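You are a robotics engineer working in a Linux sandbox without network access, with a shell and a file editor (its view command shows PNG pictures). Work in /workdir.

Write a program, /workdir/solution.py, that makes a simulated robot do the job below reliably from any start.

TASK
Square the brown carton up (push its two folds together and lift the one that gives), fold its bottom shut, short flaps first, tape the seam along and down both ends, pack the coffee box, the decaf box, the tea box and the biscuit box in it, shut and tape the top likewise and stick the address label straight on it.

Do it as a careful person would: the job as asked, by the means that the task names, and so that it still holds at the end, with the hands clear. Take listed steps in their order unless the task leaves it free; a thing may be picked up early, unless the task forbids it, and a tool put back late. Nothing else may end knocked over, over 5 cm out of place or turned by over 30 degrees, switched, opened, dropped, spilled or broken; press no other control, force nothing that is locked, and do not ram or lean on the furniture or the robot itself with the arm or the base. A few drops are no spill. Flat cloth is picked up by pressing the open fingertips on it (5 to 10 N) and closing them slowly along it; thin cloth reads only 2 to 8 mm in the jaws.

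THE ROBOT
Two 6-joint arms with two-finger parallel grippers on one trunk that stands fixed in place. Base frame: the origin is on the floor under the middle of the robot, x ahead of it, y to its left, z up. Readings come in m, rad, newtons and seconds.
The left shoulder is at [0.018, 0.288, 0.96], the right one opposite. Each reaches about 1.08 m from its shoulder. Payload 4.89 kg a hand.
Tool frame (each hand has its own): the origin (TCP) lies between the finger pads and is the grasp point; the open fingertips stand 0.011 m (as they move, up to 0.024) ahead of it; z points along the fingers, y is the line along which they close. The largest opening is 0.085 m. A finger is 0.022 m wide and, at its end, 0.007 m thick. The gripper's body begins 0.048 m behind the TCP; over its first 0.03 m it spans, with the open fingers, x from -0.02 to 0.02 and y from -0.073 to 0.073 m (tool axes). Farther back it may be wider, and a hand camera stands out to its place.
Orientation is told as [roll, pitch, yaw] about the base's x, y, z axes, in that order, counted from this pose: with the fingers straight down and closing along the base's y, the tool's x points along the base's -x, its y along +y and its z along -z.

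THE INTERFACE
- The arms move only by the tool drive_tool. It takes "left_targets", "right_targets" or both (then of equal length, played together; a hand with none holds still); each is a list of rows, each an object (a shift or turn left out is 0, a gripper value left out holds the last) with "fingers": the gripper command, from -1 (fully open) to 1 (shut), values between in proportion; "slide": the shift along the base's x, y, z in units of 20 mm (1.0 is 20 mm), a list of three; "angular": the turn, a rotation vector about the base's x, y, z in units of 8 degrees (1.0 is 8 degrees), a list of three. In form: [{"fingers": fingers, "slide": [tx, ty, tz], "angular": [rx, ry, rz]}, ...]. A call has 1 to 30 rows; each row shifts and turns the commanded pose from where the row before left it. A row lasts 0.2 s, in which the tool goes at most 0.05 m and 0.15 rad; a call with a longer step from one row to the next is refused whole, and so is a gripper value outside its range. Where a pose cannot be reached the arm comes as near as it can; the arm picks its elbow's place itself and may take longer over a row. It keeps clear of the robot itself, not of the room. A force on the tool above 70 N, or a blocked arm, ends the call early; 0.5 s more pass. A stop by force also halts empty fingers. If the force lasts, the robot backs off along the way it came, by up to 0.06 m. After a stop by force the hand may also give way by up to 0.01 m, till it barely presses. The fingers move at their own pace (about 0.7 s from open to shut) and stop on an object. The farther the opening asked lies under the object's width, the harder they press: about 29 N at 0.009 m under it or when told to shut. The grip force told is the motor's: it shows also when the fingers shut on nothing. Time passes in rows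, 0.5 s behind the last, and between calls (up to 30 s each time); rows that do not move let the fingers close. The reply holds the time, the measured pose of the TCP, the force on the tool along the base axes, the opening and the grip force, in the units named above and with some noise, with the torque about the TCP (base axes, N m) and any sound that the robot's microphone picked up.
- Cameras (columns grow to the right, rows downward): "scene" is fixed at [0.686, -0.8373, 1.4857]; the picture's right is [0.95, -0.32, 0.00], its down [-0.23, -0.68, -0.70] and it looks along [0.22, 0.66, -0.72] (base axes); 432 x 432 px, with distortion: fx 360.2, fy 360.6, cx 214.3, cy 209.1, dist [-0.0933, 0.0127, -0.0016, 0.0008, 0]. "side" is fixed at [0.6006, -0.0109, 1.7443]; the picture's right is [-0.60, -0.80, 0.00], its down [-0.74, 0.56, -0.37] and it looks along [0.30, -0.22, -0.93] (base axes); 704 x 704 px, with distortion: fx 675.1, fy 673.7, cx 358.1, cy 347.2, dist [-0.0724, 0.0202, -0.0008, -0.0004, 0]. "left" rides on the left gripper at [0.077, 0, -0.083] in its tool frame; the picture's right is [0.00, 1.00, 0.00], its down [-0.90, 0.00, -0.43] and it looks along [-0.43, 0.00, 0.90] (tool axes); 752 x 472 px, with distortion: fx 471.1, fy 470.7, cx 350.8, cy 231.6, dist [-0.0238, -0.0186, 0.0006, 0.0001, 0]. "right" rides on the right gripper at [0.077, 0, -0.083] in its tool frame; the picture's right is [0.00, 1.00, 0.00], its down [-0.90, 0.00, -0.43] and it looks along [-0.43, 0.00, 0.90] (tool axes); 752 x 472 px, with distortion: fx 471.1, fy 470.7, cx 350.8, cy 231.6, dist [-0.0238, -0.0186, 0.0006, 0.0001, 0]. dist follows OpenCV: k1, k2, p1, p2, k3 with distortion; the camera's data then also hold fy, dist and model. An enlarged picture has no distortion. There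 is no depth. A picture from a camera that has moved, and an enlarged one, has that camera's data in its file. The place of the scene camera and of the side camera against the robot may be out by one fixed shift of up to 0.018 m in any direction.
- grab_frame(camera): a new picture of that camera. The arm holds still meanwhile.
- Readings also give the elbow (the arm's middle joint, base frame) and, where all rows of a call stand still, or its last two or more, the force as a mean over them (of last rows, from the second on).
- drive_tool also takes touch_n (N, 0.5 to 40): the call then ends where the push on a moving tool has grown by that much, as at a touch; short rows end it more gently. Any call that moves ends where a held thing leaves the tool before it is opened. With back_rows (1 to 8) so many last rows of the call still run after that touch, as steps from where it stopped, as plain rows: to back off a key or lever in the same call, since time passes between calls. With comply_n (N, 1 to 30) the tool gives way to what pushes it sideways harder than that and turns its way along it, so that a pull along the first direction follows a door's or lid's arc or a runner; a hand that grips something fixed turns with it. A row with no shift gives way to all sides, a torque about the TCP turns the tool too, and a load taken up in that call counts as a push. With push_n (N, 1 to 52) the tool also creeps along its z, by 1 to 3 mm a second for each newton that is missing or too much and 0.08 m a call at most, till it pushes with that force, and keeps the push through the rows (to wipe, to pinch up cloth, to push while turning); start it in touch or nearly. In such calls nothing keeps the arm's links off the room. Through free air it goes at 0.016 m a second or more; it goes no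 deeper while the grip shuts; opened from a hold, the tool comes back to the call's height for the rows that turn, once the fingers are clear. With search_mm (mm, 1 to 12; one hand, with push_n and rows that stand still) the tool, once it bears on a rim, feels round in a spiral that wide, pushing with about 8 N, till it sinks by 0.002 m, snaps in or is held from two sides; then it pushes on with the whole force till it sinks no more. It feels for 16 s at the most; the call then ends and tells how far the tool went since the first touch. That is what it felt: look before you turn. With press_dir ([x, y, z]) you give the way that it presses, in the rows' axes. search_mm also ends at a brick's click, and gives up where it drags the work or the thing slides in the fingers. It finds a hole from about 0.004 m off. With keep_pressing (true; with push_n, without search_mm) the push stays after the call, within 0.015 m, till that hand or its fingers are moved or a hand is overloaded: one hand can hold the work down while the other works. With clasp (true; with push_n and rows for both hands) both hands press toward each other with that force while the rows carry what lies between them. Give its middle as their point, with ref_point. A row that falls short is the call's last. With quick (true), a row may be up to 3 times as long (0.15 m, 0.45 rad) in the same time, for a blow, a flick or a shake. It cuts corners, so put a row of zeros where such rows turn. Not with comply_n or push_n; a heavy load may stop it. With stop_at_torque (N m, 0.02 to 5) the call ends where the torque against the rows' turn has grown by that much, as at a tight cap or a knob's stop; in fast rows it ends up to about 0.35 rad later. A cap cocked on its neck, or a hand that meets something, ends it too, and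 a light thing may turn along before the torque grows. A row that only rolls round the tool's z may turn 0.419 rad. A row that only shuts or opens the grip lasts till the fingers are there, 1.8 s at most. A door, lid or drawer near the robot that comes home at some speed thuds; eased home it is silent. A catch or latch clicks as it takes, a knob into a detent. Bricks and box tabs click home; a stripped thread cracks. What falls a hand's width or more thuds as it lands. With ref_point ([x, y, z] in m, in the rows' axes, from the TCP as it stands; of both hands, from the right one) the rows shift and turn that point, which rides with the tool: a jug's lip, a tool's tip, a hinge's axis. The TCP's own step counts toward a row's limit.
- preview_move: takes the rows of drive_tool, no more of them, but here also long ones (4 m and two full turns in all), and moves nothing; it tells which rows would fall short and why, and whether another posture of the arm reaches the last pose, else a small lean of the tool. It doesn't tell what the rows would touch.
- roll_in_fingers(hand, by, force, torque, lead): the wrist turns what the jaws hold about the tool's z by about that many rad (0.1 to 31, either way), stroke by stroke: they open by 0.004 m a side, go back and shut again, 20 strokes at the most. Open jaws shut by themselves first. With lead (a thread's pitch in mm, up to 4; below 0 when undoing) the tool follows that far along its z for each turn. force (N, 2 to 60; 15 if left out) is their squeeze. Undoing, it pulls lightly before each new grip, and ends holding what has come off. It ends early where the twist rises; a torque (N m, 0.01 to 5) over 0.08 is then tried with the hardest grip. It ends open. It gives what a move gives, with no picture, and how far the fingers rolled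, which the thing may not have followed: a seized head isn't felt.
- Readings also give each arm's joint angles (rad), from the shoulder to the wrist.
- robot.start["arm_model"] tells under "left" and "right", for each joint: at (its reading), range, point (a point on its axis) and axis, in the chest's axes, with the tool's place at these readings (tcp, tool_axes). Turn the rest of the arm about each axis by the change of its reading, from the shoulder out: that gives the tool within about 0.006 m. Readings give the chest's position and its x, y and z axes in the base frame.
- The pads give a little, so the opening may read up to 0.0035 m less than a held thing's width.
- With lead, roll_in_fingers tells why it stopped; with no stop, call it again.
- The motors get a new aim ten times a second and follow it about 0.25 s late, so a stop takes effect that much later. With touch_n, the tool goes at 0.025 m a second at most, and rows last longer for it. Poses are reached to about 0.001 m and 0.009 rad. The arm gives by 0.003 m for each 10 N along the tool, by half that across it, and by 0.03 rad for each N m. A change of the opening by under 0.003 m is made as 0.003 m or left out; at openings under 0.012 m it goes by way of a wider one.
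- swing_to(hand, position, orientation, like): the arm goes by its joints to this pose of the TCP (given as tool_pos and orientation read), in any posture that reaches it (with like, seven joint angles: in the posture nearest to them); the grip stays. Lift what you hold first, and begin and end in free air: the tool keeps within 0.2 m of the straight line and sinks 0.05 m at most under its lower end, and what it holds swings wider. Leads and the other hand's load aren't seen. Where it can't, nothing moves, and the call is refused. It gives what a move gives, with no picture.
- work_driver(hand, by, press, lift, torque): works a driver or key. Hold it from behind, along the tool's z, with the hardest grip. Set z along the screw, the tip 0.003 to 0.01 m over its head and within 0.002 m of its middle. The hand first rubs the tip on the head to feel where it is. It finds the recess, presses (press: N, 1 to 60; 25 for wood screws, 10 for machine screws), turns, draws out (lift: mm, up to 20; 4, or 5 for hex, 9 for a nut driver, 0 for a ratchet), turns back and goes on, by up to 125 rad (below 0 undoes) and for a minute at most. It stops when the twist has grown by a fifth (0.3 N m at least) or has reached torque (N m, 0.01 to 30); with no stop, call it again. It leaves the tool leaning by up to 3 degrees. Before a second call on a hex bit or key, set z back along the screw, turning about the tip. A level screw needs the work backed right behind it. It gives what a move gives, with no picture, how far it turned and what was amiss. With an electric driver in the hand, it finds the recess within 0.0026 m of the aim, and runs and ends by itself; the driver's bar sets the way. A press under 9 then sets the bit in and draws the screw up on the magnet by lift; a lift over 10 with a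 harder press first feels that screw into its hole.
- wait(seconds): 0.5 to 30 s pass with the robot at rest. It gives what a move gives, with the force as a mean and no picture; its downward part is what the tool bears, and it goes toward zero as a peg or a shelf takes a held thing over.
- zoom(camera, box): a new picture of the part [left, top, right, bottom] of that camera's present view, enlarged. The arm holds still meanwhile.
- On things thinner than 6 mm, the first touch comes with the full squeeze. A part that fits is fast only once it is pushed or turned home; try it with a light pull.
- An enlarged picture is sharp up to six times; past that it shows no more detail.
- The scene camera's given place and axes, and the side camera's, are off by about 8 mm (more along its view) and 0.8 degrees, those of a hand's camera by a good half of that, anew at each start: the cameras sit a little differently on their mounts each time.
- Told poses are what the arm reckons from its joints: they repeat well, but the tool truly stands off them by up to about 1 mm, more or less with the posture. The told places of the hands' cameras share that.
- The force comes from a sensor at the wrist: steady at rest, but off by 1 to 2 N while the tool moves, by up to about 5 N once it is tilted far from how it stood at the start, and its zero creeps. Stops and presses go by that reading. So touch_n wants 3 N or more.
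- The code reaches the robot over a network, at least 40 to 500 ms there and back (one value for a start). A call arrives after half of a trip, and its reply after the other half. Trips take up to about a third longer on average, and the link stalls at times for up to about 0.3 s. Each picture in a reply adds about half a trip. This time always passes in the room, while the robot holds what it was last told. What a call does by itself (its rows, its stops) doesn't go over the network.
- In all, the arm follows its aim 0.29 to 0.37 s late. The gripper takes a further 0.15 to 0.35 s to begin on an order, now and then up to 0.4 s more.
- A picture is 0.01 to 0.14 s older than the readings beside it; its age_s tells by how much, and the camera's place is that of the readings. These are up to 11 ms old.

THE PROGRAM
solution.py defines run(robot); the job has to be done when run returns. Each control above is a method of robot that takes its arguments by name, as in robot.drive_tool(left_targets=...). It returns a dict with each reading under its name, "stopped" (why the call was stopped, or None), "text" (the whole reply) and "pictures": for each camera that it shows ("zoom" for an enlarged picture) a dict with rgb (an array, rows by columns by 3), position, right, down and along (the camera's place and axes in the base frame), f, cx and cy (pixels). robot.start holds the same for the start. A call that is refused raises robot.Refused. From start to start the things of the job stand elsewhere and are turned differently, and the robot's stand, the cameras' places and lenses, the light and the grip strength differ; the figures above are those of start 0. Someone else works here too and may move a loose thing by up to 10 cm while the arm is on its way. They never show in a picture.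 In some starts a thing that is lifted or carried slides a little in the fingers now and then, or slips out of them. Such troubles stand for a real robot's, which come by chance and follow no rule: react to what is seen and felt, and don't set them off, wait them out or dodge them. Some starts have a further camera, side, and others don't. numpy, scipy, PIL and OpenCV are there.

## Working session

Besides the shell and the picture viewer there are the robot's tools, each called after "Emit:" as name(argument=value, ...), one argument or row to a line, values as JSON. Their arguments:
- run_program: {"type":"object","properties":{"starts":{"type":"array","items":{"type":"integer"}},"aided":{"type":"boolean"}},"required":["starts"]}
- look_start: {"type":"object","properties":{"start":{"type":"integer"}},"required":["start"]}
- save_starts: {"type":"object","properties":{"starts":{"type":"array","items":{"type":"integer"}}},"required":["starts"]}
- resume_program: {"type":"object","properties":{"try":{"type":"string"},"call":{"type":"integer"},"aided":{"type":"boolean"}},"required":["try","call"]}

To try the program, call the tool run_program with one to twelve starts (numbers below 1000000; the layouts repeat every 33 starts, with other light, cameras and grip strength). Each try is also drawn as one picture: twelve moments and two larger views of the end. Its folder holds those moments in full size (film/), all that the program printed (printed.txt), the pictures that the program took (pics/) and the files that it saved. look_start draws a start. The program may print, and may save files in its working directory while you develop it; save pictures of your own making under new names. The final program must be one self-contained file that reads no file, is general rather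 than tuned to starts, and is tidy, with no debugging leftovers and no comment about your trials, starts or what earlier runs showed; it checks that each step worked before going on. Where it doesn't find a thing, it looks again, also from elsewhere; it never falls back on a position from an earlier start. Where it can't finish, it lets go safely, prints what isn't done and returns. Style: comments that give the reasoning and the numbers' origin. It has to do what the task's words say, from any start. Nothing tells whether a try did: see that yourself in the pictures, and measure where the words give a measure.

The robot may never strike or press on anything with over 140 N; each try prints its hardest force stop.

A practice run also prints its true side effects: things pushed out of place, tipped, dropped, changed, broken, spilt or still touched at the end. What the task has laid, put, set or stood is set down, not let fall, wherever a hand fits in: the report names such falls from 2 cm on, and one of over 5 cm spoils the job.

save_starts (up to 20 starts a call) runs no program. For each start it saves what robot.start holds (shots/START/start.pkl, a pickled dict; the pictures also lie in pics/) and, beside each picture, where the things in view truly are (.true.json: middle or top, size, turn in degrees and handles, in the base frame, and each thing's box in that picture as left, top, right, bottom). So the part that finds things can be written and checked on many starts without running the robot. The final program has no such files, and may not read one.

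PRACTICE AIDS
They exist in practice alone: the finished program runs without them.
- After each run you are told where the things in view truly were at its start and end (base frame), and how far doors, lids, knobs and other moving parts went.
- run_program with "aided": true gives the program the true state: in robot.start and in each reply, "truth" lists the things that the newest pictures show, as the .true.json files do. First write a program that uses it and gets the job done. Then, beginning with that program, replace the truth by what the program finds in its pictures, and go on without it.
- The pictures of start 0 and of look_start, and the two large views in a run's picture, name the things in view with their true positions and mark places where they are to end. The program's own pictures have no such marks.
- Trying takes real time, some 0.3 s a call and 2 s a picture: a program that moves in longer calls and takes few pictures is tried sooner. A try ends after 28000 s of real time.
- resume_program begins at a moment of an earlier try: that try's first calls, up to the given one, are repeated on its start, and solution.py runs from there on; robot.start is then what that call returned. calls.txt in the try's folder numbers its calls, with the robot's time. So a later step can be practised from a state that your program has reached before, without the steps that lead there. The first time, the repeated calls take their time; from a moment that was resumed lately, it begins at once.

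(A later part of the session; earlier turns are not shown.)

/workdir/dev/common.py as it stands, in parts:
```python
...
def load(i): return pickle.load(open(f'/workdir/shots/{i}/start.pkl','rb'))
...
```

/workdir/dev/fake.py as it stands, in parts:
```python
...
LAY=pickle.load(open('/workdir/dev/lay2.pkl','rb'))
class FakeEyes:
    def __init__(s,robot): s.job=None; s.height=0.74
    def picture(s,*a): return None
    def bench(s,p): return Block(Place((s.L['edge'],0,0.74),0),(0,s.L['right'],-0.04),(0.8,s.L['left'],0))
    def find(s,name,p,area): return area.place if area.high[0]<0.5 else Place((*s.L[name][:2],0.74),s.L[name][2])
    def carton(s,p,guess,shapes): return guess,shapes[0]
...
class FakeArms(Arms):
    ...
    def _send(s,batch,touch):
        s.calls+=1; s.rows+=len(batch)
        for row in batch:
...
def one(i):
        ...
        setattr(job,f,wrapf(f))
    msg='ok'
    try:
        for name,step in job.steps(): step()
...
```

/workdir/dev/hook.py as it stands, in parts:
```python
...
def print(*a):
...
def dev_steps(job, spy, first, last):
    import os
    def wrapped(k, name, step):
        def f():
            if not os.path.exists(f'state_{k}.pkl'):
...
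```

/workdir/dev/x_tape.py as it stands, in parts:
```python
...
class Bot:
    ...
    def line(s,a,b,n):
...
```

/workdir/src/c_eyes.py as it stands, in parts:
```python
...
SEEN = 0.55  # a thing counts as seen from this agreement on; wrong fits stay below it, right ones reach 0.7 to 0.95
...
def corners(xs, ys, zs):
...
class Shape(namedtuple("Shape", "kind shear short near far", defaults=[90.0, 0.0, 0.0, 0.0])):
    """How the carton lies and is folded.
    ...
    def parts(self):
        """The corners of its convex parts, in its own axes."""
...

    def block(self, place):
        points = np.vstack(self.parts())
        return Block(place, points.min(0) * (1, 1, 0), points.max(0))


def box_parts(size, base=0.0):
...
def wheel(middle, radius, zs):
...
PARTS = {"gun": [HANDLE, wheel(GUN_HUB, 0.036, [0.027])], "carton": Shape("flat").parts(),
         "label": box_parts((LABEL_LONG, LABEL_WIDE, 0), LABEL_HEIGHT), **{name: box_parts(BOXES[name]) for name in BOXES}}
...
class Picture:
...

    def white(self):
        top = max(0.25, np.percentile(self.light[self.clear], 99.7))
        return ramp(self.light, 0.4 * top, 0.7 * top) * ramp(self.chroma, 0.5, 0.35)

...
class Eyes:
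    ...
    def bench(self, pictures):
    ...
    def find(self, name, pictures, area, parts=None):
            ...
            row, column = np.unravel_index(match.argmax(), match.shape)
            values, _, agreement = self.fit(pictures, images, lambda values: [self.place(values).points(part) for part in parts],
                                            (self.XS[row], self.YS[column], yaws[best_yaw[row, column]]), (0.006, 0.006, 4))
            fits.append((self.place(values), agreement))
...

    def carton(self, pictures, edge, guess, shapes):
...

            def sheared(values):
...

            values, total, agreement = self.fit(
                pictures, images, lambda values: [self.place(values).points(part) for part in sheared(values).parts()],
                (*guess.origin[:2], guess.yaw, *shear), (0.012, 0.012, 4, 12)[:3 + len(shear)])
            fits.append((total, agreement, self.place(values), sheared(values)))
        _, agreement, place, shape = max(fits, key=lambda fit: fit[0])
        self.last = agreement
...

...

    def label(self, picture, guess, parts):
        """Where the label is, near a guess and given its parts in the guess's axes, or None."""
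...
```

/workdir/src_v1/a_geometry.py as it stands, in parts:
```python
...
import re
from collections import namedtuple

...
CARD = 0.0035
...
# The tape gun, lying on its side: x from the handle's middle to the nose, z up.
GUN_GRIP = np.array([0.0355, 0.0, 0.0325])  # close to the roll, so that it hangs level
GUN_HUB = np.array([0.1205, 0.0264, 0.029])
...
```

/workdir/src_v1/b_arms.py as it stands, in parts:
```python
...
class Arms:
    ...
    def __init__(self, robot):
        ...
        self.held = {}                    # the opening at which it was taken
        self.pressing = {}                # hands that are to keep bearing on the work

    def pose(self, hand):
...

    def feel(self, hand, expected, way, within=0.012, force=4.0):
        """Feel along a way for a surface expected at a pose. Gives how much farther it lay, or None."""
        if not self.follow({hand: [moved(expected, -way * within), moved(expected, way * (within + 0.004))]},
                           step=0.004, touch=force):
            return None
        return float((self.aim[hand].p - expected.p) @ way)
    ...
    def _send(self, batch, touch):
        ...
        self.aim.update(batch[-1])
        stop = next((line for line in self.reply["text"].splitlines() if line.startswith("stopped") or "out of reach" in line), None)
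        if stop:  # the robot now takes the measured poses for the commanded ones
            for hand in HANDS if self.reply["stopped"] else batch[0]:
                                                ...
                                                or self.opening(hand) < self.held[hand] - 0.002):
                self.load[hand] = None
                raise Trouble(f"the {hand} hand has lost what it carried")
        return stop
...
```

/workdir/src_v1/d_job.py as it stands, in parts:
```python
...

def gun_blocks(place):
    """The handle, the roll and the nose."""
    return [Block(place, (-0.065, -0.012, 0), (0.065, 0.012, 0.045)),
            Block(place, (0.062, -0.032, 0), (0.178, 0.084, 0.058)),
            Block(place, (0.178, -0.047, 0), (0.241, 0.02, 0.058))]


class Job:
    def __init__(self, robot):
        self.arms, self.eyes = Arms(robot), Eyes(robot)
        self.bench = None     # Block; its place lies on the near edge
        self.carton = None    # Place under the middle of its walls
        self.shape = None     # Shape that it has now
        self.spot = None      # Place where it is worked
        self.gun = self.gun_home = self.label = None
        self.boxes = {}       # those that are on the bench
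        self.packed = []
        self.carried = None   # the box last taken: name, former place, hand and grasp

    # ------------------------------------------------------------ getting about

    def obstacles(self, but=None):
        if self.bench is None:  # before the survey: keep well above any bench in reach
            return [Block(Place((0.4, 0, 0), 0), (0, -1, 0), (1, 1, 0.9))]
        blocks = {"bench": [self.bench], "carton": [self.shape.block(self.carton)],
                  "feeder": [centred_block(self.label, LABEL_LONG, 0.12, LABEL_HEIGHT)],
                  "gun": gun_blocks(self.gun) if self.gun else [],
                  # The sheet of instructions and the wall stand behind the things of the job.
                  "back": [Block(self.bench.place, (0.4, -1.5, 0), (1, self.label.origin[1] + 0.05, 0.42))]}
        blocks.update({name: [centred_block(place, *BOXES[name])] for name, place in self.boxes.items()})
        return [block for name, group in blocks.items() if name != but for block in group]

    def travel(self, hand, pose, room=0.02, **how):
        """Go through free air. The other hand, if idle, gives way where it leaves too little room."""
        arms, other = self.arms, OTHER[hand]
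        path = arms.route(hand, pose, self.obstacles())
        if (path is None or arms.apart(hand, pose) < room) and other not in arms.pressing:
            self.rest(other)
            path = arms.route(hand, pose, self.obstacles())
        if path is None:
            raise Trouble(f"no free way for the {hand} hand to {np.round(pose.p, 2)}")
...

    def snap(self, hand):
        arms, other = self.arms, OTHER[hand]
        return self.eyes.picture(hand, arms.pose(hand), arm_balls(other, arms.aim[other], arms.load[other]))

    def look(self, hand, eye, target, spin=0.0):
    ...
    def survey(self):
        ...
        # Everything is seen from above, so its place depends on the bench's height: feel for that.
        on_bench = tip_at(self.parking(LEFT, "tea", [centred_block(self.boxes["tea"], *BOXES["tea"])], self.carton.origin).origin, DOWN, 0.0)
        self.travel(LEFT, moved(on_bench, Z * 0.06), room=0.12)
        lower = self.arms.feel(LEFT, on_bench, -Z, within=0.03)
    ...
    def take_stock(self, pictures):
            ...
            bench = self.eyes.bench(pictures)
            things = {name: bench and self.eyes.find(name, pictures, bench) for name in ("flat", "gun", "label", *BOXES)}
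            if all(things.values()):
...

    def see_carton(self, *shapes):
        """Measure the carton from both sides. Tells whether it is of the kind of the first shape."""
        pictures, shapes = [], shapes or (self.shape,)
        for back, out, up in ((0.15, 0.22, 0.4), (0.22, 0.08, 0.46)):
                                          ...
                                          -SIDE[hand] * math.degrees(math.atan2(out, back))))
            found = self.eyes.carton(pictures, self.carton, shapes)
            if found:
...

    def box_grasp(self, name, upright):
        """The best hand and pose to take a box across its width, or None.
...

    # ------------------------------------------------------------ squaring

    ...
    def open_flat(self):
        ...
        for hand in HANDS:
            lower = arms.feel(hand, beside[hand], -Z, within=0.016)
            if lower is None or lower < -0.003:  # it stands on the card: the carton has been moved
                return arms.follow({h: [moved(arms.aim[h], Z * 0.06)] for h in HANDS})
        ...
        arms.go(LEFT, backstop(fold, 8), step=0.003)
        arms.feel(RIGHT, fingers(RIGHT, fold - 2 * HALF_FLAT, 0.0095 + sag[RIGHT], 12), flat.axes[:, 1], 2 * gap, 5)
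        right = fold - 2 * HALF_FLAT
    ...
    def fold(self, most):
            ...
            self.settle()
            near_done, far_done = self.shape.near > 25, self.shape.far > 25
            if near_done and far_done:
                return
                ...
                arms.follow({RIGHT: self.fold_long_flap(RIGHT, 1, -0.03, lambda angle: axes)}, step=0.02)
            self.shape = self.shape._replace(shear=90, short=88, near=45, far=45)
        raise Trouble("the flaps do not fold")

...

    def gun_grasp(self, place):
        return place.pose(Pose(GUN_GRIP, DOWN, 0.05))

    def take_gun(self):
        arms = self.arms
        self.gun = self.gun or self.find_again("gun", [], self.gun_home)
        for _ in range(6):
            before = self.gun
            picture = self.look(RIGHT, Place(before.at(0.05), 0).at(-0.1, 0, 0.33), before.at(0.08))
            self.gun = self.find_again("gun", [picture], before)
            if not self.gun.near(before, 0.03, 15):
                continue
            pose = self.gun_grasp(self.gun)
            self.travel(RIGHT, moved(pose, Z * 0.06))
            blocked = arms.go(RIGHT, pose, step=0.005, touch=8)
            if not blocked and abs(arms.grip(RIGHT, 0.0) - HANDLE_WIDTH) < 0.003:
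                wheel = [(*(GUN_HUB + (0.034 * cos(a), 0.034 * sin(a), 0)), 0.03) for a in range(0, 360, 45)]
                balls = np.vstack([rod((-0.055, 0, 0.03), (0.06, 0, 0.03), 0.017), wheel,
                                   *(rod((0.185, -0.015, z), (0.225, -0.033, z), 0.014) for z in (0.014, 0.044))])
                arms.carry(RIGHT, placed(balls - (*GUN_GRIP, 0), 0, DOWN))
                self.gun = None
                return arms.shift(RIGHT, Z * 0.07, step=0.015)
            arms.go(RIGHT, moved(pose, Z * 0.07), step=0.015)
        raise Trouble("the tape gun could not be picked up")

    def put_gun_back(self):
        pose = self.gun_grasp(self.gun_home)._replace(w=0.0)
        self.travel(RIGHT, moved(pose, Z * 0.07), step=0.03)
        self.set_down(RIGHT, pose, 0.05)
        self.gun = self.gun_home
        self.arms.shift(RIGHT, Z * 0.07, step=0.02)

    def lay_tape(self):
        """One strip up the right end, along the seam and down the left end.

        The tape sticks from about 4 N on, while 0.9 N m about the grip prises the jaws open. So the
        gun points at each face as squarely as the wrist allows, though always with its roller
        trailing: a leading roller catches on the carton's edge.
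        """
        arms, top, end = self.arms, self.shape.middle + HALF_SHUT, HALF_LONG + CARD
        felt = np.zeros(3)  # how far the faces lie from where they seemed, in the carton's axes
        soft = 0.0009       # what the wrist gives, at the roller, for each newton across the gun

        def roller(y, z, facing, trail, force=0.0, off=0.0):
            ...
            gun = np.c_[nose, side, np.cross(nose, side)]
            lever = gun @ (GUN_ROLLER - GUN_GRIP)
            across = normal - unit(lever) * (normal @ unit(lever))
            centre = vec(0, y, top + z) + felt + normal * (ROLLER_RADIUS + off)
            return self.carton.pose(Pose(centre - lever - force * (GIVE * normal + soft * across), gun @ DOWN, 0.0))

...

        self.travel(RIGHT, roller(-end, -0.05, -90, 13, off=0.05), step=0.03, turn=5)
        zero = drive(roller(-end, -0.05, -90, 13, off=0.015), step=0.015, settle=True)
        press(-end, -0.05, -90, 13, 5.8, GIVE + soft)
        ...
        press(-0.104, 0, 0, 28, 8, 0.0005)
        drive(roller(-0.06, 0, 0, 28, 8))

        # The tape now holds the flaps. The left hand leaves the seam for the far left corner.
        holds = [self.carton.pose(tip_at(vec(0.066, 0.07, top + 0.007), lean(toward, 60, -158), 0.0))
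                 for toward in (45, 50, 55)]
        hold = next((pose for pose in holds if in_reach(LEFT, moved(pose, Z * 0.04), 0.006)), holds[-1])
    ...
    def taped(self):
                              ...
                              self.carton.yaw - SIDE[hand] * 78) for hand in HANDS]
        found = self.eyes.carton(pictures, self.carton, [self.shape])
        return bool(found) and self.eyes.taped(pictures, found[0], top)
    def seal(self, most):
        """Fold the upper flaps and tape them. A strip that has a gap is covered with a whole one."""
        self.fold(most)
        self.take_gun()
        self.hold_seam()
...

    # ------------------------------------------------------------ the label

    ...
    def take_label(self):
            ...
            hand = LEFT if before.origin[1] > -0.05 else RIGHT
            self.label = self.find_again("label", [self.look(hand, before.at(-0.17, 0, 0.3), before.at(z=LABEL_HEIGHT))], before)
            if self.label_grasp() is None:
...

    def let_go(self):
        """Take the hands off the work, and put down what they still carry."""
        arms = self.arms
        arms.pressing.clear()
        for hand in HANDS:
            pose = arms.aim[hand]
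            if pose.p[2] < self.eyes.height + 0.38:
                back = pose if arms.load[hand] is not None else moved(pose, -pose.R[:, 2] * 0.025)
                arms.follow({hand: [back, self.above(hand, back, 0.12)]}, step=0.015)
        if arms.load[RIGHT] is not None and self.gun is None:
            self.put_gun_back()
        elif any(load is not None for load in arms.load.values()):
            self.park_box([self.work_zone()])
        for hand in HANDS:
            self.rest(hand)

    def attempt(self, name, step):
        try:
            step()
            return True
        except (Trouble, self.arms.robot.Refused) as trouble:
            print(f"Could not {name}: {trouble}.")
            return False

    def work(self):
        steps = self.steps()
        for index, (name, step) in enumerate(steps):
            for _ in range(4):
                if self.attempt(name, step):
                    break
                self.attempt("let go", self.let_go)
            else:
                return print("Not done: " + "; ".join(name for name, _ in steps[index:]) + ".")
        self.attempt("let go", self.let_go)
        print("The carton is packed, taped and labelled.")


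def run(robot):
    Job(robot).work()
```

```bash
cd /workdir; python3 - <<'E'
def edit(p):
    global s
    s=open(p).read()
def rep(a,b,n=1):
    global s
    assert s.count(a)==n,(s.count(a),a); s=s.replace(a,b)
def between(a,b,new):
    global s
    i=s.index(a); j=s.index(b,i); s=s[:i]+new+s[j:]
# geometry
p='/workdir/src/a_geometry.py'; edit(p)
rep('GUN_GRIP = np.array([0.0355, 0.0, 0.0325])  # close to the roll, so that it hangs level','GUN_GRIP = np.array([0.047, 0.0, 0.0325])  # as near the heavy roll as the fingers fit')
rep('from collections import namedtuple','from collections import Counter, namedtuple')
open(p,'w').write(s)
# arms
p='/workdir/src/b_arms.py'; edit(p)
rep('''        self.pressing = {}                # hands that are to keep bearing on the work
''','''        self.lost_at = None               # where a hand was when it last lost something
        self.pressing = {}                # hands that are to keep bearing on the work
        self.heard = set()                # sounds, since this was last emptied
''')
rep('''    def feel(self, hand, expected, way, within=0.012, force=4.0):
        """Feel along a way for a surface expected at a pose. Gives how much farther it lay, or None."""
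        if not self.follow({hand: [moved(expected, -way * within), moved(expected, way * (within + 0.004))]},
                           step=0.004, touch=force):
''','''    def feel(self, hand, expected, way, within=0.016, force=4.0):
        """Feel along a way for a surface expected at a pose. Gives how much farther it lay, or None."""
        if not self.follow({hand: [moved(expected, -way * within), moved(expected, way * within)]}, step=0.004, touch=force):
''')
rep('''        stop = next((line for line in self.reply["text"].splitlines() if line.startswith("stopped") or "out of reach" in line), None)
''','''        lines = self.reply["text"].splitlines()
        self.heard.update(word for line in lines if line.startswith("heard") for word in re.findall(r"\\w+", line))
        stop = next((line for line in lines if line.startswith("stopped") or "out of reach" in line), None)
''')
rep('''                self.load[hand] = None
                raise''','''                self.load[hand], self.lost_at = None, self.pose(hand).p
                raise''')
open(p,'w').write(s)
# eyes
p='/workdir/src/c_eyes.py'; edit(p)
rep('''    def block(self, place):
        points = np.vstack(self.parts())
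        return Block(place, points.min(0) * (1, 1, 0), points.max(0))
''','''    def blocks(self, place):
        """Its bounding block or, when it stands open, those of its four sides."""
        points = np.vstack(self.parts())
        low, high = points.min(0) * (1, 1, 0), points.max(0)
        if self.kind != "upright" or self.near or self.far:
            return [Block(place, low, high)]
        return [Block(place, low + inward * (high - low - CARD), high) for inward in (X, Y)] + [
            Block(place, low, high - inward * (high - low - CARD)) for inward in (X, Y)]

    def foldings(self):
        """What it may look like: a long flap stands open, has sprung halfway back or is taped down."""
        if self.kind not in ("inverted", "upright"):
            return [self]
        return [self._replace(short=88 if near else 0, near=near, far=far) for near in (0, 48) for far in (0, 48)] + [
            Shape(self.kind, 90, 90, 90, 90)]
''')
rep('''            values, total, agreement = self.fit(
                pictures, images, lambda values: [self.place(values).points(part) for part in sheared''','''            values, _, agreement = self.fit(
                pictures, images, lambda values: [self.place(values).points(part) for part in sheared''')
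rep('''            fits.append((total, agreement, self.place(values), sheared(values)))
        _, agreement, place, shape = max''','''            fits.append((agreement, self.place(values), sheared(values)))
        agreement, place, shape = max''')
rep('''    def white(self):
''','''    def hide(self, parts):
        self.clear &= self.outline(parts) == 0

    def white(self):
''')
open(p,'w').write(s)
# job
p='/workdir/src/d_job.py'; edit(p)
between('def gun_blocks(place):','    # ------------------------------------------------------------ getting about','''def gun_blocks(place):
    """The handle, the roll and the nose."""
    return [Block(place, (-0.065, -0.012, 0), (0.065, 0.012, 0.045)),
            Block(place, (0.062, -0.032, 0), (0.178, 0.084, 0.058)),
            Block(place, (0.178, -0.047, 0), (0.241, 0.02, 0.058))]


def gun_balls():
    """The gun in its own axes, with room under the nose, which may droop in the fingers."""
    roll = np.c_[wheel(GUN_HUB, 0.034, [0])[::2], np.full(9, 0.03)]
    return np.vstack([rod((-0.055, 0, 0.03), (0.06, 0, 0.03), 0.017), roll,
                      *(rod((0.185, -0.015, z), (0.225, -0.033, z), 0.014) for z in (-0.01, 0.014, 0.044))])


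class Box(namedtuple("Box", "place size")):
    """One of the goods: the middle of the face that it lies on, and its size as it lies."""

    def block(self):
        return centred_block(self.place, *self.size)

    @property
    def tumbled(self):
        return self.size[2] > min(self.size)


# A thing in a hand: grasp is the hand's pose in the thing's axes, source where the thing lay.
Carried = namedtuple("Carried", "name hand grasp source")


class Job:
    def __init__(self, robot):
        self.arms, self.eyes = Arms(robot), Eyes(robot)
        self.bench = None        # Block; its place lies on the near edge
        self.carton = None       # Place under the middle of its walls
        self.shape = None        # Shape that it has now
        self.spot = None         # Place where it is worked
        self.gun = self.gun_home = self.label = None
        self.boxes = {}          # those that are neither packed nor carried
        self.packed = []
        self.carried = None      # stays set for a thing that has slipped out, until it is found
        self.strips = Counter()  # of tape laid, by the way the carton stood

''')
rep('''"carton": [self.shape.block(self.carton)],''','''"carton": self.shape.blocks(self.carton),''')
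rep('''{name: [centred_block(place, *BOXES[name])] for name, place in self.boxes.items()}''','''{name: [box.block()] for name, box in self.boxes.items()}''')
rep('''    def snap(self, hand):
        arms, other = self.arms, OTHER[hand]
        return self.eyes.picture(hand, arms.pose(hand), arm_balls(other, arms.aim[other], arms.load[other]))
''','''    def snap(self, hand):
        other = OTHER[hand]
        return self.eyes.picture(hand, self.arms.pose(hand), arm_balls(other, self.arms.aim[other]))
''')
rep('''        on_bench = tip_at(self.parking(LEFT, "tea", [centred_block(self.boxes["tea"], *BOXES["tea"])], self.carton.origin).origin, DOWN, 0.0)
''','''        on_bench = next(tip_at(place.origin, DOWN, 0.0) for place in self.free_places(0.06, 0.12, self.carton.origin)
                        if place.yaw == 0 and in_reach(LEFT, Pose(place.at(z=0.11), DOWN), 0.025))
''')
between('            things = {name: bench and','    def see_carton(','''            if bench is None:
                continue
            found = {name: self.eyes.find(name, pictures, bench) for name in PARTS}
            if all(agreement > SEEN for _, agreement in found.values()):
                self.bench, self.shape = bench, Shape("flat")
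                self.carton, self.gun, self.label = (found[name][0] for name in ("carton", "gun", "label"))
                self.boxes = {name: Box(found[name][0], size) for name, size in BOXES.items()}
                return
        raise Trouble("the bench, with everything for the job on it, is not to be seen")

    def find_again(self, name, pictures, guess):
        """The gun or the label near a point in close pictures; failing that, anywhere on the bench."""
        area = centred_block(Place(guess, 0), 0.3, 0.3, 0)
        for shift in (None, 0.0, 0.06, -0.04):
            if shift is not None:
                pictures, area = self.overview(shift), self.bench
            place, agreement = self.eyes.find(name, pictures, area)
            if agreement > SEEN:
                return place
        raise Trouble(f"the {name} is not to be seen")

    def find_box(self, name, pictures, area, size, base):
        """The box, taken to lie in some way at some height, and how well the pictures agree with that."""
        place, agreement = self.eyes.find(name, pictures, area, box_parts(size, base))
        return Box(Place(place.at(z=base), place.yaw), size), agreement

    def search_box(self, name, point):
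        """Look for a box that may have tumbled, and may lie on card or on another box."""
        length, width, height = BOXES[name]
        is_open = self.shape.kind == "upright"
        for point in (point, *[self.carton.origin] * is_open, 0.0, 0.06, -0.04):
            if np.isscalar(point):
                pictures, area = self.overview(point), self.bench
            else:
                below = Place((*point[:2], self.eyes.height), 0)
                pictures = [self.look(hand, below.at(-0.04, SIDE[hand] * 0.06, 0.42), below.at(0.03)) for hand in HANDS]
                area = centred_block(below, 0.36, 0.4, 0)
            guesses = [(area, base) for base in (0, 0.01 if self.shape.kind == "flat" else 0)]
            guesses += [(box.block(), box.size[2]) for box in self.boxes.values()]
            guesses += [(self.inside(), 2 * CARD + base) for base in (0, BOXES["coffee"][2])] * is_open
            box, agreement = max((self.find_box(name, pictures, area, size, base) for area, base in set(guesses)
                                  for size in ((length, width, height), (length, height, width), (width, height, length))),
                                 key=lambda found: found[1])
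            if agreement > SEEN:
                return box
        raise Trouble(f"the {name} box is not to be seen")

''')
rep('''        pictures, shapes = [], shapes or (self.shape,)''','''        pictures, shapes = [], shapes or self.shape.foldings()''')
rep('''self.eyes.carton(pictures, self.carton, shapes)''','''self.eyes.carton(pictures, self.bench.place.origin, self.carton, shapes)''')
rep('''self.eyes.carton(pictures, self.carton, [self.shape])''','''self.eyes.carton(pictures, self.bench.place.origin, self.carton, [Shape(self.shape.kind, 90, 90, 90, 90)])''')
between('    def box_grasp(self','    # ------------------------------------------------------------ squaring','''    def inside(self):
        return centred_block(self.carton, 2 * HALF_WIDE, 2 * HALF_LONG, 0)

    def in_carton(self, box):
        return self.shape.kind == "upright" and bool(np.all(np.abs(self.carton.local(box.place.origin)[:2]) < (HALF_WIDE, HALF_LONG)))

    def box_grasps(self, name, upright=False):
        """For each hand that can take a box across its width, its best pose in the box's axes; the better hand first.

        The hand stands 12 mm off the middle toward its camera, which is what lets it set the box
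        near the carton's end, and takes only the top 22 mm, which keeps its knuckles high.
        """
        place, (_, width, height) = box = self.boxes[name]
        around, scored = self.obstacles(but=name), []
        tight = -0.012 if self.in_carton(box) else -0.002  # open flaps give way
        leans = [(0, 0)] if upright else itertools.product((0, 12, -12, 24, -24, 36, -36), (0, 6, -6, 12, -12))
        for (pitch, tilt), spin, hand, spare in itertools.product(leans, (0, 180), HANDS, (0.02, 0.012)):
            axes = rot(Z, spin) @ rot(X, tilt) @ rot(Y, pitch) @ DOWN
            grasp = tip_at(rot(Z, spin) @ vec(-0.012, 0, height - 0.022), axes, width)._replace(w=width + spare)
            pose = place.pose(grasp)
            if in_reach(hand, pose) and in_reach(hand, moved(pose, Z * 0.06), 0.006):
                balls = arm_balls(hand, pose)
                room = min(block.gap(balls) for block in around)
                if room > tight:
                    scored.append((min(room, 0.006) * 1000 + spare * 100 - abs(pitch) / 8 - abs(tilt) / 2
                                   - abs(posture(hand, pose).q[5]) / 3, hand, grasp))
        grasps = {}
        for _, hand, grasp in sorted(scored, key=lambda entry: -entry[0]):
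            grasps.setdefault(hand, grasp)
        return grasps

    def take_box(self, name, hand, upright=False):
        """Look at a box from close by and lift it. Tells whether it is in the hand."""
        arms, before = self.arms, self.boxes[name]
        length, width, height = before.size
        lift = 0.2 if self.in_carton(before) else 0.06
        pose = before.place.pose(self.box_grasps(name, upright)[hand])
        self.travel(hand, self.above(hand, pose._replace(w=OPEN), lift + 0.09), room=0.2)
        box, agreement = self.find_box(name, [self.snap(hand)], centred_block(before.place, 0.25, 0.25, 0),
                                       before.size, before.place.origin[2] - self.eyes.height)
        if agreement > SEEN:
            self.boxes[name] = box
            grasp = self.box_grasps(name, upright).get(hand)
            if grasp is None or not box.place.near(before.place, 0.025, 20, 180):
                return False
            pose = box.place.pose(grasp)
            self.travel(hand, self.above(hand, pose, lift - 0.015), room=0.08)
            blocked = arms.follow({hand: [moved(pose, Z * 0.045), pose]}, step=0.005, touch=8)
            # 4 mm under its width holds the box with little more than the least force of the jaws.
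            taken = not blocked and abs(arms.grip(hand, width - 0.004) - width + 0.001) < 0.0025
            if taken:
                core = corners((-1, 0, 1), (-1, 1), (0, 1)) * (length / 2 - 0.012, width / 2 - 0.012, height - 0.024) + Z * 0.012
                arms.carry(hand, np.c_[(core - grasp.p) @ grasp.R, np.full(len(core), 0.014)])
                self.carried = Carried(name, hand, grasp._replace(w=width - 0.004), self.boxes.pop(name))
                pose = pose._replace(w=width - 0.004)
            else:
                arms.grip(hand, pose.w)
            arms.follow({hand: [moved(arms.aim[hand], Z * 0.03), self.above(hand, pose, lift)]}, step=0.015)
            if taken:
                return True
        self.boxes[name] = self.search_box(name, before.place.origin)
        return False

    def set_down(self, pose, opening, force=3.5):
        """Lower what is carried until it stands, which should be at a pose of the hand, and open."""
        arms, hand = self.arms, self.carried.hand
        if arms.feel(hand, pose, -Z, force=force) is None and not arms.shift(hand, -Z * 0.04, step=0.004, touch=force):
            raise Trouble(f"there is nothing under the {self.carried.name}")
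        arms.load[hand] = self.carried = None
        arms.grip(hand, opening)

    def free_places(self, length, width, near, keep_clear=(), but=None):
        """Places on the bench where there is room for a rectangle, the nearest first."""
        around = self.obstacles(but)[1:] + [centred_block(self.carton, 0.15, 0.22, 0.1), *gun_blocks(self.gun_home or self.gun), *keep_clear]
        xs, ys = np.arange(0.06, 0.34, 0.015), np.arange(self.bench.low[1] + 0.06, self.bench.high[1] - 0.055, 0.015)
        points = sorted((self.bench.place.at(x, y) for x in xs for y in ys), key=lambda p: np.linalg.norm(p - near))
        for point, yaw in itertools.product(points, (0, 90, 180, 270)):
            outline = centred_block(Place(point, yaw), length, width, 0).foot()
            if all(block.gap(outline) > 0 for block in around):
                yield Place(point, yaw)

    def parking(self, carried, keep_clear):
        """The nearest place for a box, with room for the fingers, and the hand's pose there; or None.

        A box that has tumbled is set on its edge, tipped past its balance, so that it ends flat.
        """
        name, hand, grasp, box = carried
        length, width, height = box.size
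        if box.tumbled:
            tip = rot(X, 50)
            grasp, width = Pose(tip @ (grasp.p + Y * width / 2) + Y * height / 2, tip @ grasp.R, grasp.w), height
        around = self.obstacles(but=name)
        for place in self.free_places(length + 0.016, width + 0.05, box.place.origin, keep_clear, but=name):
            pose = place.pose(grasp)
            if all(in_reach(hand, each, 0.025) for each in (pose, moved(pose, Z * 0.06))) and any(
                    in_reach(either, Pose(place.at(z=0.1), DOWN), 0.025) for either in HANDS):
                balls = arm_balls(hand, pose._replace(w=box.size[1] + 0.02))
                if min(block.gap(balls) for block in around) > 0:
                    return place, pose
        return None

    def move_box(self, name, keep_clear):
        """Put a box out of the way, flat on the bench and where it can be taken upright."""
        grasps = self.box_grasps(name)
        if not grasps:
            return self.drag_box(name)
        hand = next((hand for hand, grasp in grasps.items()
                     if self.parking(Carried(name, hand, grasp, self.boxes[name]), keep_clear)), None)
        if hand is None:
            raise Trouble(f"no room for the {name} box")
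        if self.take_box(name, hand):
            self.park_box(keep_clear)

    def park_box(self, keep_clear):
        name, hand, grasp, box = self.carried
        place, pose = self.parking(self.carried, keep_clear) or (box.place, box.place.pose(grasp))
        self.travel(hand, moved(pose, Z * 0.05), room=0.08, step=0.03)
        self.set_down(pose, box.size[1] + 0.016)
        self.boxes[name] = Box(place, BOXES[name])
        self.arms.shift(hand, Z * 0.02 - pose.R[:, 2] * 0.045, step=0.015)
        if box.tumbled:
            self.boxes[name] = self.search_box(name, place.origin)

    def drag_box(self, name):
        """Draw a box that lies too far off nearer, with a fingertip on its top."""
        place, size = box = self.boxes[name]
        hand = min(HANDS, key=lambda h: np.linalg.norm(place.origin - SHOULDER[h]))
        outline, around = box.block().foot(), self.obstacles(but=name)[1:]
        back = unit((SHOULDER[hand] - place.origin) * (1, 1, 0))
        way = max((rot(Z, angle) @ back * 0.07 for angle in (0, 20, -20, 40, -40, 60, -60)),
                  key=lambda by: min(0.01, *(block.gap(outline + (*(by * share), 0))
                                             for block in around for share in (0.5, 1))))
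        top = place.at(z=size[2]) - back * 0.008
        pose = tip_at(top, leaning_to_reach(hand, [top + Z * 0.04], DOWN, 0.0), 0.0)
        self.travel(hand, moved(pose, Z * 0.04), room=0.15)
        if self.arms.feel(hand, moved(pose, Z * 0.005), -Z) is not None:
            self.arms.shift(hand, -Z * 0.003, step=0.003)
            self.arms.shift(hand, way, step=0.008)
        self.arms.shift(hand, Z * 0.04)
        self.boxes[name] = self.search_box(name, place.origin + way)

    def clear(self, zones):
        """Move the boxes out of some blocks of the bench, and lay those flat that have tumbled."""
        for _ in range(14):
            gaps = {name: min(zone.gap(box.block().foot()) for zone in zones) for name, box in self.boxes.items()}
            amiss = [name for name, box in self.boxes.items()
                     if gaps[name] <= 0 or box.tumbled or box.place.origin[2] > self.eyes.height + 0.003]
            if not amiss:
                return
            self.move_box(min(amiss, key=lambda name: (not self.box_grasps(name), gaps[name])), zones)
        raise Trouble("the boxes stay in the way")

    def work_zone(self):
        """Room for the flat carton at the work spot and for the fingers at its folds; later, for it to stand."""
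        if self.shape.kind == "upright":
            return centred_block(self.carton, 0.17, 0.24, 0.1)
        return Block(self.spot, (-0.14, -0.31, 0), (0.14, 0.19, 0.1))

    def seat(self):
        """The end of the carton where the next box goes, and the height of its underside."""
        return (1, -1)[len(self.packed) % 2], 2 * CARD + (BOXES["coffee"][2] if len(self.packed) >= 2 else 0)

    def fallen_home(self, box):
        """Whether a box that has slipped into the carton lies low enough, and leaves room for the others."""
        side, floor = self.seat()
        x, y, z = self.carton.local(box.place.points(box_parts(box.size)[0])).T
        if len(self.packed) >= 2:
            return z.max() < HALF_SHUT + SHORT_HINGE and (len(self.packed) == 3 or (side * y).min() > -0.005)
        return not box.tumbled and z.min() < floor + 0.01 and (side * y).min() > -0.005 and abs(x.mean()) < 0.02

    def pack(self):
        """Two stacks of two on the carton's middle line: only there do the knuckles fit in."""
        arms = self.arms
        self.settle()
        for name in list(BOXES)[len(self.packed):]:
            if self.in_carton(self.boxes[name]) and (self.fallen_home(self.boxes[name]) or not self.box_grasps(name)):
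                del self.boxes[name]
                self.packed.append(name)
                continue
            for _ in range(8):
                self.clear([centred_block(self.carton, 0.15, 0.22, 0.1)])
                grasps = self.box_grasps(name, upright=True)
                if not grasps:
                    self.move_box(name, [self.work_zone()])
                elif self.take_box(name, next(iter(grasps)), upright=True):
                    break
            else:
                raise Trouble(f"the {name} box could not be picked up")
            _, hand, grasp, _ = self.carried
            side, floor = self.seat()
            # The camera goes toward the carton's middle; the boxes' ends stay 10 mm apart.
            pose = Place(self.carton.at(0, side * 0.05, floor), self.carton.yaw - side * 90 * np.sign(grasp.R[0, 0])).pose(grasp)
            rim = HALF_SHUT + HALF_TUBE - floor
            self.travel(hand, self.above(hand, pose, rim + 0.025), room=0.15, step=0.03)
            if arms.follow({hand: [self.above(hand, pose, rim - 0.07), moved(pose, Z * 0.03)]}, step=0.005, touch=8):
                raise Trouble(f"the {name} box does not go in")
            self.set_down(pose, BOXES[name][1] + 0.012)
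            self.packed.append(name)
            pose = pose._replace(w=arms.aim[hand].w)
            arms.follow({hand: [self.above(hand, pose, rim - 0.07), self.above(hand, pose, rim + 0.01)]}, step=0.02)

''')
rep('''within=0.016)
            if lower is None or lower < -0.003:''','''within=0.02)
            if lower is None or lower < -0.003:''')
rep('''flat.axes[:, 1], 2 * gap, 5)''','''flat.axes[:, 1], 2 * gap + 0.002, 5)''')
rep('''            self.shape = self.shape._replace(shear=90, short=88, near=45, far=45)
''','')
rep('''            near_done, far_done = self.shape.near > 25, self.shape.far > 25
''','''            near_done, far_done = self.shape.near > 0, self.shape.far > 0
''')
between('    def gun_grasp(self, place):','    def lay_tape(self):','''    def take_gun(self):
        """Grip the handle from above; only a gun that has been dropped may need the hand leant or turned."""
        arms = self.arms
        grasps = [Pose(GUN_GRIP, rot(Z, spin) @ rot(Y, pitch) @ DOWN, 0.05) for spin in (0, 180) for pitch in (0, 15, -15, 30, -30)]
        for _ in range(6):
            before = self.gun
            picture = self.look(RIGHT, Place(before.at(0.05), 0).at(-0.1, 0, 0.33), before.at(0.08))
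            self.gun = self.find_again("gun", [picture], before.origin)
            if not self.gun.near(before, 0.03, 15):
                continue
            grasp = next((grasp for grasp in grasps if all(in_reach(RIGHT, moved(place.pose(grasp), Z * up))
                                                           for place in (self.gun, self.gun_home) for up in (0, 0.1))), None)
            if grasp is None:
                raise Trouble("the tape gun is out of reach")
            pose = self.gun.pose(grasp)
            self.travel(RIGHT, moved(pose, Z * 0.06))
            blocked = arms.go(RIGHT, pose, step=0.005, touch=8)
            if not blocked and abs(arms.grip(RIGHT, 0.0) - HANDLE_WIDTH) < 0.003:
                arms.carry(RIGHT, placed(gun_balls() - (*grasp.p, 0), 0, grasp.R.T))
                self.carried, self.gun = Carried("gun", RIGHT, grasp._replace(w=0.0), self.gun), None
                return arms.shift(RIGHT, Z * 0.08, step=0.012)
            arms.go(RIGHT, moved(pose, Z * 0.07), step=0.015)
        raise Trouble("the tape gun could not be picked up")

    def put_gun_back(self):
        pose = self.gun_home.pose(self.carried.grasp)
        self.travel(RIGHT, moved(pose, Z * 0.1), step=0.03)
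        # A drooping nose lands first; the bench turns the gun level again in the fingers with under 6 N.
        self.set_down(pose, 0.05, force=9)
        self.gun = self.gun_home
        self.arms.shift(RIGHT, Z * 0.07, step=0.02)

    def see_gun(self):
        """How the gun sits in the fingers: while it hangs level, its weight can turn it in them."""
        grip = Place(self.arms.aim[RIGHT].p, self.carton.yaw)
        self.arms.pressing[RIGHT] = self.arms.aim[RIGHT]
        for across in (0, -0.04):
            picture = self.look(LEFT, grip.at(across, 0.28, 0.1), grip.origin, grip.yaw - 90)
            grasp = self.eyes.gun_grasp(picture, self.arms.pose(RIGHT))
            if grasp and np.linalg.norm(rotvec(grasp.R @ DOWN)) < math.radians(20):
                return grasp
        raise Trouble("the tape gun does not sit well in the fingers")

''')
rep('''            lever = gun @ (GUN_ROLLER - GUN_GRIP)''','''            lever = gun @ (GUN_ROLLER - grasp.p)''')
rep('''soft * across), gun @ DOWN, 0.0))''','''soft * across), gun @ grasp.R, 0.0))''')
rep('''        self.travel(RIGHT, roller(-end, -0.05, -90, 13, off=0.05), step=0.03, turn=5)
        zero =''','''        grasp = Pose(GUN_GRIP, DOWN)
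        self.travel(RIGHT, roller(-end, -0.05, -90, 13, off=0.05), step=0.03, turn=5)
        grasp = self.see_gun()
        self.hold_seam()
        arms.heard.clear()
        zero =''')
rep('''        drive(roller(-0.06, 0, 0, 28, 8))

''','''        drive(roller(-0.06, 0, 0, 28, 8))
        if "rip" not in arms.heard:
            raise Trouble("no tape comes off the roll")

''')
between('        self.fold(most)\n        self.take_gun()','    # ------------------------------------------------------------ the label','''        kind = self.shape.kind
        while not (self.strips[kind] and self.taped()):
            self.fold(most)
            if self.strips[kind] == 3:
                if self.shape.near < 90:
                    raise Trouble("the tape does not hold the flaps")
                return print("The tape holds the flaps, but is not seen to run from end to end.")
            self.take_gun()
            self.lay_tape()
            self.strips[kind] += 1
            self.put_gun_back()

''')
rep('''before.at(z=LABEL_HEIGHT))], before)''','''before.at(z=LABEL_HEIGHT))], before.origin)''')
between('    def let_go(self):','def run(robot):','''    def let_go(self):
        """Take the hands off the work, and put down what they still carry."""
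        arms = self.arms
        arms.pressing.clear()
        for hand in HANDS:
            pose = arms.aim[hand]
            if pose.p[2] < self.eyes.height + 0.38:
                back = pose if arms.load[hand] is not None else moved(pose, -pose.R[:, 2] * 0.025)
                arms.follow({hand: [back, self.above(hand, back, 0.15)]}, step=0.015)
        if self.carried and arms.load[self.carried.hand] is not None:
            if self.carried.name == "gun":
                self.put_gun_back()
            else:
                self.park_box([self.work_zone()])
        for hand in HANDS:
            self.rest(hand)

    def recover(self):
        """After a trouble: let go, find what has slipped from the fingers and fetch the gun home."""
        self.let_go()
        if self.carried:
            name, point = self.carried.name, self.arms.lost_at
            if name == "gun":
                below = Place((*point[:2], self.eyes.height), 0)
                self.gun = self.find_again(name, [self.look(RIGHT, below.at(-0.08, 0, 0.45), below.at(0.08))], below.origin)
            else:
                self.boxes[name] = self.search_box(name, point)
            self.carried = None
        if self.gun and not self.gun.near(self.gun_home or self.gun, 0.04, 20):
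            self.take_gun()
            self.put_gun_back()

    def attempt(self, name, step):
        try:
            step()
            return True
        except (Trouble, self.arms.robot.Refused) as trouble:
            print(f"Could not {name}: {trouble}.")
            return False

    def carry_out(self, name, step):
        """Try a step until it works. No try begins with something in a hand, or lying no one knows where."""
        for _ in range(7):
            if self.attempt(name, step):
                return True
            if not any(self.attempt("recover", self.recover) for _ in range(3)) and self.carried:
                break
        return False

    def work(self):
        steps = self.steps()
        for index, (name, step) in enumerate(steps):
            if not self.carry_out(name, step):
                return print("Not done: " + "; ".join(name for name, _ in steps[index:]) + ".")
        self.attempt("let go", self.let_go)
        print("All steps are done.")


''')
open(p,'w').write(s)
# fake
p='/workdir/dev/fake.py'; edit(p)
between("    def find(s,name,p,area)","    def label(s","""    def find(s,name,p,area,parts=None):
        if area.high[0]<0.5: return Place((*area.place.origin[:2],0.74),area.place.yaw or (s.L[name][2] if name in('gun','label') else 0)),0.9
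        l=s.L['flat' if name=='carton' else name]; return Place((*(np.array(l[:2])+s.rng.uniform(-1,1,2)*NOISE),0.74),l[2]),0.9
    def carton(s,p,edge,guess,shapes):
        if len(shapes)==5: return guess,shapes[s.job.state]
        return guess,shapes[0]
    def gun_grasp(s,p,pose): return Pose(GUN_GRIP,rot(Y,-TILT)@DOWN,0.0)
""")
rep("class FakeEyes:","import os\nNOISE=float(os.environ.get('NOISE',0)); TILT=float(os.environ.get('TILT',0))\nclass FakeEyes:")
rep("Place((s.L['edge'],0,0.74),0)","Place((s.L['edge']+s.rng.uniform(-1.5,0.5)*NOISE,0,0.74),0)")
rep("        s.calls+=1;","        s.heard.add('rip'); s.calls+=1;")
rep("    msg='ok'\n","""    msg='ok'; job.eyes.job=job; job.eyes.rng=np.random.default_rng(i+int(os.environ.get('SEED',0))); job.state=0
    def after(f,st):
        g=getattr(job,f)
        def h(*a):
            r=g(*a); job.state=st(a); return r
        setattr(job,f,h)
    after('fold_long_flap',lambda a:3); after('lay_tape',lambda a:4); after('tip_over',lambda a:0)
    job.search_box=lambda name,p:Box(Place((*p[:2],0.74),job.boxes[name].place.yaw),BOXES[name])
""")
open(p,'w').write(s)
E
python3 dev/build.py final && NOISE=0.003 TILT=12 python3 dev/fake.py 2>&1 | cut -c1-260
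```

```text
0 e=0.64 y0=-0.12 mc,mt,mb,s n=329 16s arms@fold_short_f:1430=10 arms@fold_long_fl:1444=-5 arms@fold:1472=26 hand-fixed@take_gun:1505=-2 hand-fixed@grip:331=-2 arms@lay_tape:1590=32 arms@stick_label:1708=30 | ok
1 e=0.48 y0=-0.16  n=289 10s arms@fold_short_f:1430=10 arms@fold_long_fl:1444=-5 arms@fold:1472=25 hand-fixed@take_gun:1505=-2 hand-fixed@grip:331=-2 joint@lay_tape:1595=-24 arms@stick_label:1708=30 | ok
2 e=0.58 y0=-0.19 mb n=297 14s arms@fold_short_f:1430=10 arms@fold_long_fl:1444=-9 arms@fold:1472=20 hand-fixed@take_gun:1505=-2 hand-fixed@grip:331=-2 arms@stick_label:1708=30 | ok
3 e=0.49 y0=-0.18 mt n=300 12s arms@fold_short_f:1430=10 arms@fold_long_fl:1444=-7 arms@fold:1472=22 hand-fixed@take_gun:1505=-2 hand-fixed@grip:331=-2 joint@lay_tape:1595=-14 arms@stick_label:1708=30 | ok
4 e=0.60 y0=-0.16 mc,md,mb n=320 17s arms@fold_short_f:1430=10 arms@fold_long_fl:1444=-8 arms@fold:1472=23 hand-fixed@take_gun:1505=-2 hand-fixed@grip:331=-2 arms@stick_label:1708=30 | ok
5 e=0.53 y0=-0.09 mt,md n=306 20s arms@fold_short_f:1430=10 arms@fold_long_fl:1444=1 arms@fold:1472=27 hand-fixed@take_gun:1505=-2 hand-fixed@grip:331=-2 joint@lay_tape:1595=-31 arms@stick_label:1708=30 | ok
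6 e=0.63 y0=-0.13 mc,md,dd,md n=314 13s arms@fold_short_f:1430=10 arms@fold_long_fl:1444=-6 arms@fold:1472=25 hand-fixed@take_gun:1505=-2 hand-fixed@grip:331=-2 arms@stick_label:1708=30 | ok
7 e=0.58 y0=-0.18 mc,md,dd,md,mt,s n=333 30s arms@fold_short_f:1430=10 arms@fold_long_fl:1444=-9 arms@fold:1472=21 hand-fixed@take_gun:1505=-2 hand-fixed@grip:331=-2 arms@stick_label:1708=30 | ok
8 e=0.60 y0=-0.17 mt n=300 12s arms@fold_short_f:1430=10 arms@fold_long_fl:1444=-8 arms@fold:1472=22 hand-fixed@take_gun:1505=-2 hand-fixed@grip:331=-2 arms@stick_label:1708=30 | ok
9 e=0.59 y0=-0.16 mc n=299 13s arms@fold_short_f:1430=10 arms@fold_long_fl:1444=-7 arms@fold:1472=23 hand-fixed@take_gun:1505=-2 hand-fixed@grip:331=-2 arms@stick_label:1708=30 | ok
10 e=0.54 y0=-0.19  n=290 12s arms@fold_short_f:1430=10 arms@fold_long_fl:1444=-9 arms@fold:1472=20 hand-fixed@take_gun:1505=-2 hand-fixed@grip:331=-2 arms@stick_label:1708=30 | ok
11 e=0.58 y0=-0.19 mc,mb,s n=317 16s arms@fold_short_f:1430=10 arms@fold_long_fl:1444=-9 arms@fold:1472=20 hand-fixed@take_gun:1505=-2 hand-fixed@grip:331=-2 arms@stick_label:1708=30 | ok
12 e=0.60 y0=-0.08 mc n=298 15s arm-obst@bring_flat:1281=-6 arms@fold_short_f:1430=10 arms@fold_long_fl:1444=0 arms@fold:1472=27 hand-fixed@take_gun:1505=-2 hand-fixed@grip:331=-2 joint@lay_tape:1595=-14 arms@stick_label:1708=30 | ok
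13 e=0.64 y0=-0.12 mc,mt,mc n=319 17s arms@fold_short_f:1430=10 arms@fold_long_fl:1444=-5 arms@fold:1472=26 hand-fixed@take_gun:1505=-2 hand-fixed@grip:331=-2 arms@stick_label:1708=30 | ok
14 e=0.58 y0=-0.18 mc,mt n=309 12s arms@fold_short_f:1430=10 arms@fold_long_fl:1444=-9 arms@fold:1472=21 hand-fixed@take_gun:1505=-2 hand-fixed@grip:331=-2 arms@stick_label:1708=30 | ok
15 e=0.60 y0=-0.17 mc,mb,db n=305 14s arms@fold_short_f:1430=10 arms@fold_long_fl:1444=-8 arms@fold:1472=22 hand-fixed@take_gun:1505=-2 hand-fixed@grip:331=-2 arms@stick_label:1708=30 | ok
16 e=0.53 y0=-0.20  n=285 13s arms@fold_short_f:1430=10 arms@fold_long_fl:1444=-10 arms@fold:1472=19 hand-fixed@take_gun:1505=-2 hand-fixed@grip:331=-2 arms@stick_label:1708=30 | ok
17 e=0.64 y0=-0.12 mc n=298 20s arms@fold_short_f:1430=10 arms@fold_long_fl:1444=-5 arms@fold:1472=26 hand-fixed@take_gun:1505=-2 hand-fixed@grip:331=-2 arms@stick_label:1708=30 | ok
18 e=0.53 y0=-0.15 mc,mt,mb n=320 23s arm-obst@bring_flat:1281=-43 arms@fold_short_f:1430=10 arms@fold_long_fl:1444=-5 arms@fold:1472=25 hand-fixed@take_gun:1505=-2 hand-fixed@grip:331=-2 arms@stick_label:1708=30 | ok
19 e=0.64 y0=-0.13 mc n=298 22s arms@fold_short_f:1430=10 arms@fold_long_fl:1444=-6 arms@fold:1472=25 hand-fixed@take_gun:1505=-2 hand-fixed@grip:331=-2 arms@stick_label:1708=30 | ok
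20 e=0.59 y0=-0.12 mc n=298 18s arms@fold_short_f:1430=10 arms@fold_long_fl:1444=-4 arms@fold:1472=27 hand-fixed@take_gun:1505=-2 hand-fixed@grip:331=-2 arms@stick_label:1708=30 | ok
21 e=0.64 y0=-0.12 mc,md,mt n=320 18s arms@fold_short_f:1430=10 arms@fold_long_fl:1444=-5 arms@fold:1472=26 hand-fixed@take_gun:1505=-2 hand-fixed@grip:331=-2 arms@lay_tape:1590=32 arms@stick_label:1708=30 | ok
22 e=0.56 y0=-0.08 mt n=299 14s arms@fold_short_f:1430=10 arms@fold_long_fl:1444=1 arms@fold:1472=27 hand-fixed@take_gun:1505=-2 hand-fixed@grip:331=-2 joint@lay_tape:1595=-25 arms@stick_label:1708=30 | ok
23 e=0.58 y0=-0.18 mc,mt n=310 17s arms@fold_short_f:1430=10 arms@fold_long_fl:1444=-9 arms@fold:1472=21 hand-fixed@take_gun:1505=-2 hand-fixed@grip:331=-2 arms@stick_label:1708=30 | ok
24 e=0.51 y0=-0.20 mt n=297 14s arms@fold_short_f:1430=10 arms@fold_long_fl:1444=-9 arms@fold:1472=19 hand-fixed@take_gun:1505=-2 hand-fixed@grip:331=-2 arms@stick_label:1708=30 | ok
25 e=0.58 y0=-0.19 mc,mt n=310 13s arms@fold_short_f:1430=10 arms@fold_long_fl:1444=-9 arms@fold:1472=20 hand-fixed@take_gun:1505=-2 hand-fixed@grip:331=-2 arms@stick_label:1708=30 | ok
26 e=0.49 y0=-0.20 mc,md,mb n=328 16s arms@fold_short_f:1430=10 arms@fold_long_fl:1444=-9 arms@fold:1472=20 hand-fixed@take_gun:1505=-2 hand-fixed@grip:331=-2 arms@stick_label:1708=30 | ok
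27 e=0.53 y0=-0.12 mc n=299 15s arms@fold_short_f:1430=10 arms@fold_long_fl:1444=-2 arms@fold:1472=27 hand-fixed@take_gun:1505=-2 hand-fixed@grip:331=-2 joint@lay_tape:1595=-22 arms@stick_label:1708=30 | ok
28 e=0.60 y0=-0.14 md,s n=305 13s arms@fold_short_f:1430=10 arms@fold_long_fl:1444=-6 arms@fold:1472=25 hand-fixed@take_gun:1505=-2 hand-fixed@grip:331=-2 arms@stick_label:1708=30 | ok
29 e=0.69 y0=-0.07 mc,mt,mb,md,s n=341 28s slack@clasp:1377=-4 joint@clasp:1377=-50 slack@see_carton:1035=1 arms@fold_short_f:1430=10 arms@fold_long_fl:1444=-2 arms@fold:1472=26 arms@see_carton:1035=34 hand-fixed@take_gun:1505=-2 hand-fixed@grip:331=-2 arms@la
30 e=0.53 y0=-0.20 mc n=302 14s arms@fold_short_f:1430=10 arms@fold_long_fl:1444=-10 arms@fold:1472=19 hand-fixed@take_gun:1505=-2 hand-fixed@grip:331=-2 arms@stick_label:1708=30 | ok
31 e=0.55 y0=-0.12 mc,md,mt n=318 15s arms@fold_short_f:1430=10 arms@fold_long_fl:1444=-3 arms@fold:1472=27 hand-fixed@take_gun:1505=-2 hand-fixed@grip:331=-2 joint@lay_tape:1595=-15 arms@stick_label:1708=30 | ok
32 e=0.64 y0=-0.13 md,mb,mc n=317 19s arms@fold_short_f:1430=10 arms@fold_long_fl:1444=-6 arms@fold:1472=25 hand-fixed@take_gun:1505=-2 hand-fixed@grip:331=-2 arms@stick_label:1708=30 | ok
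```

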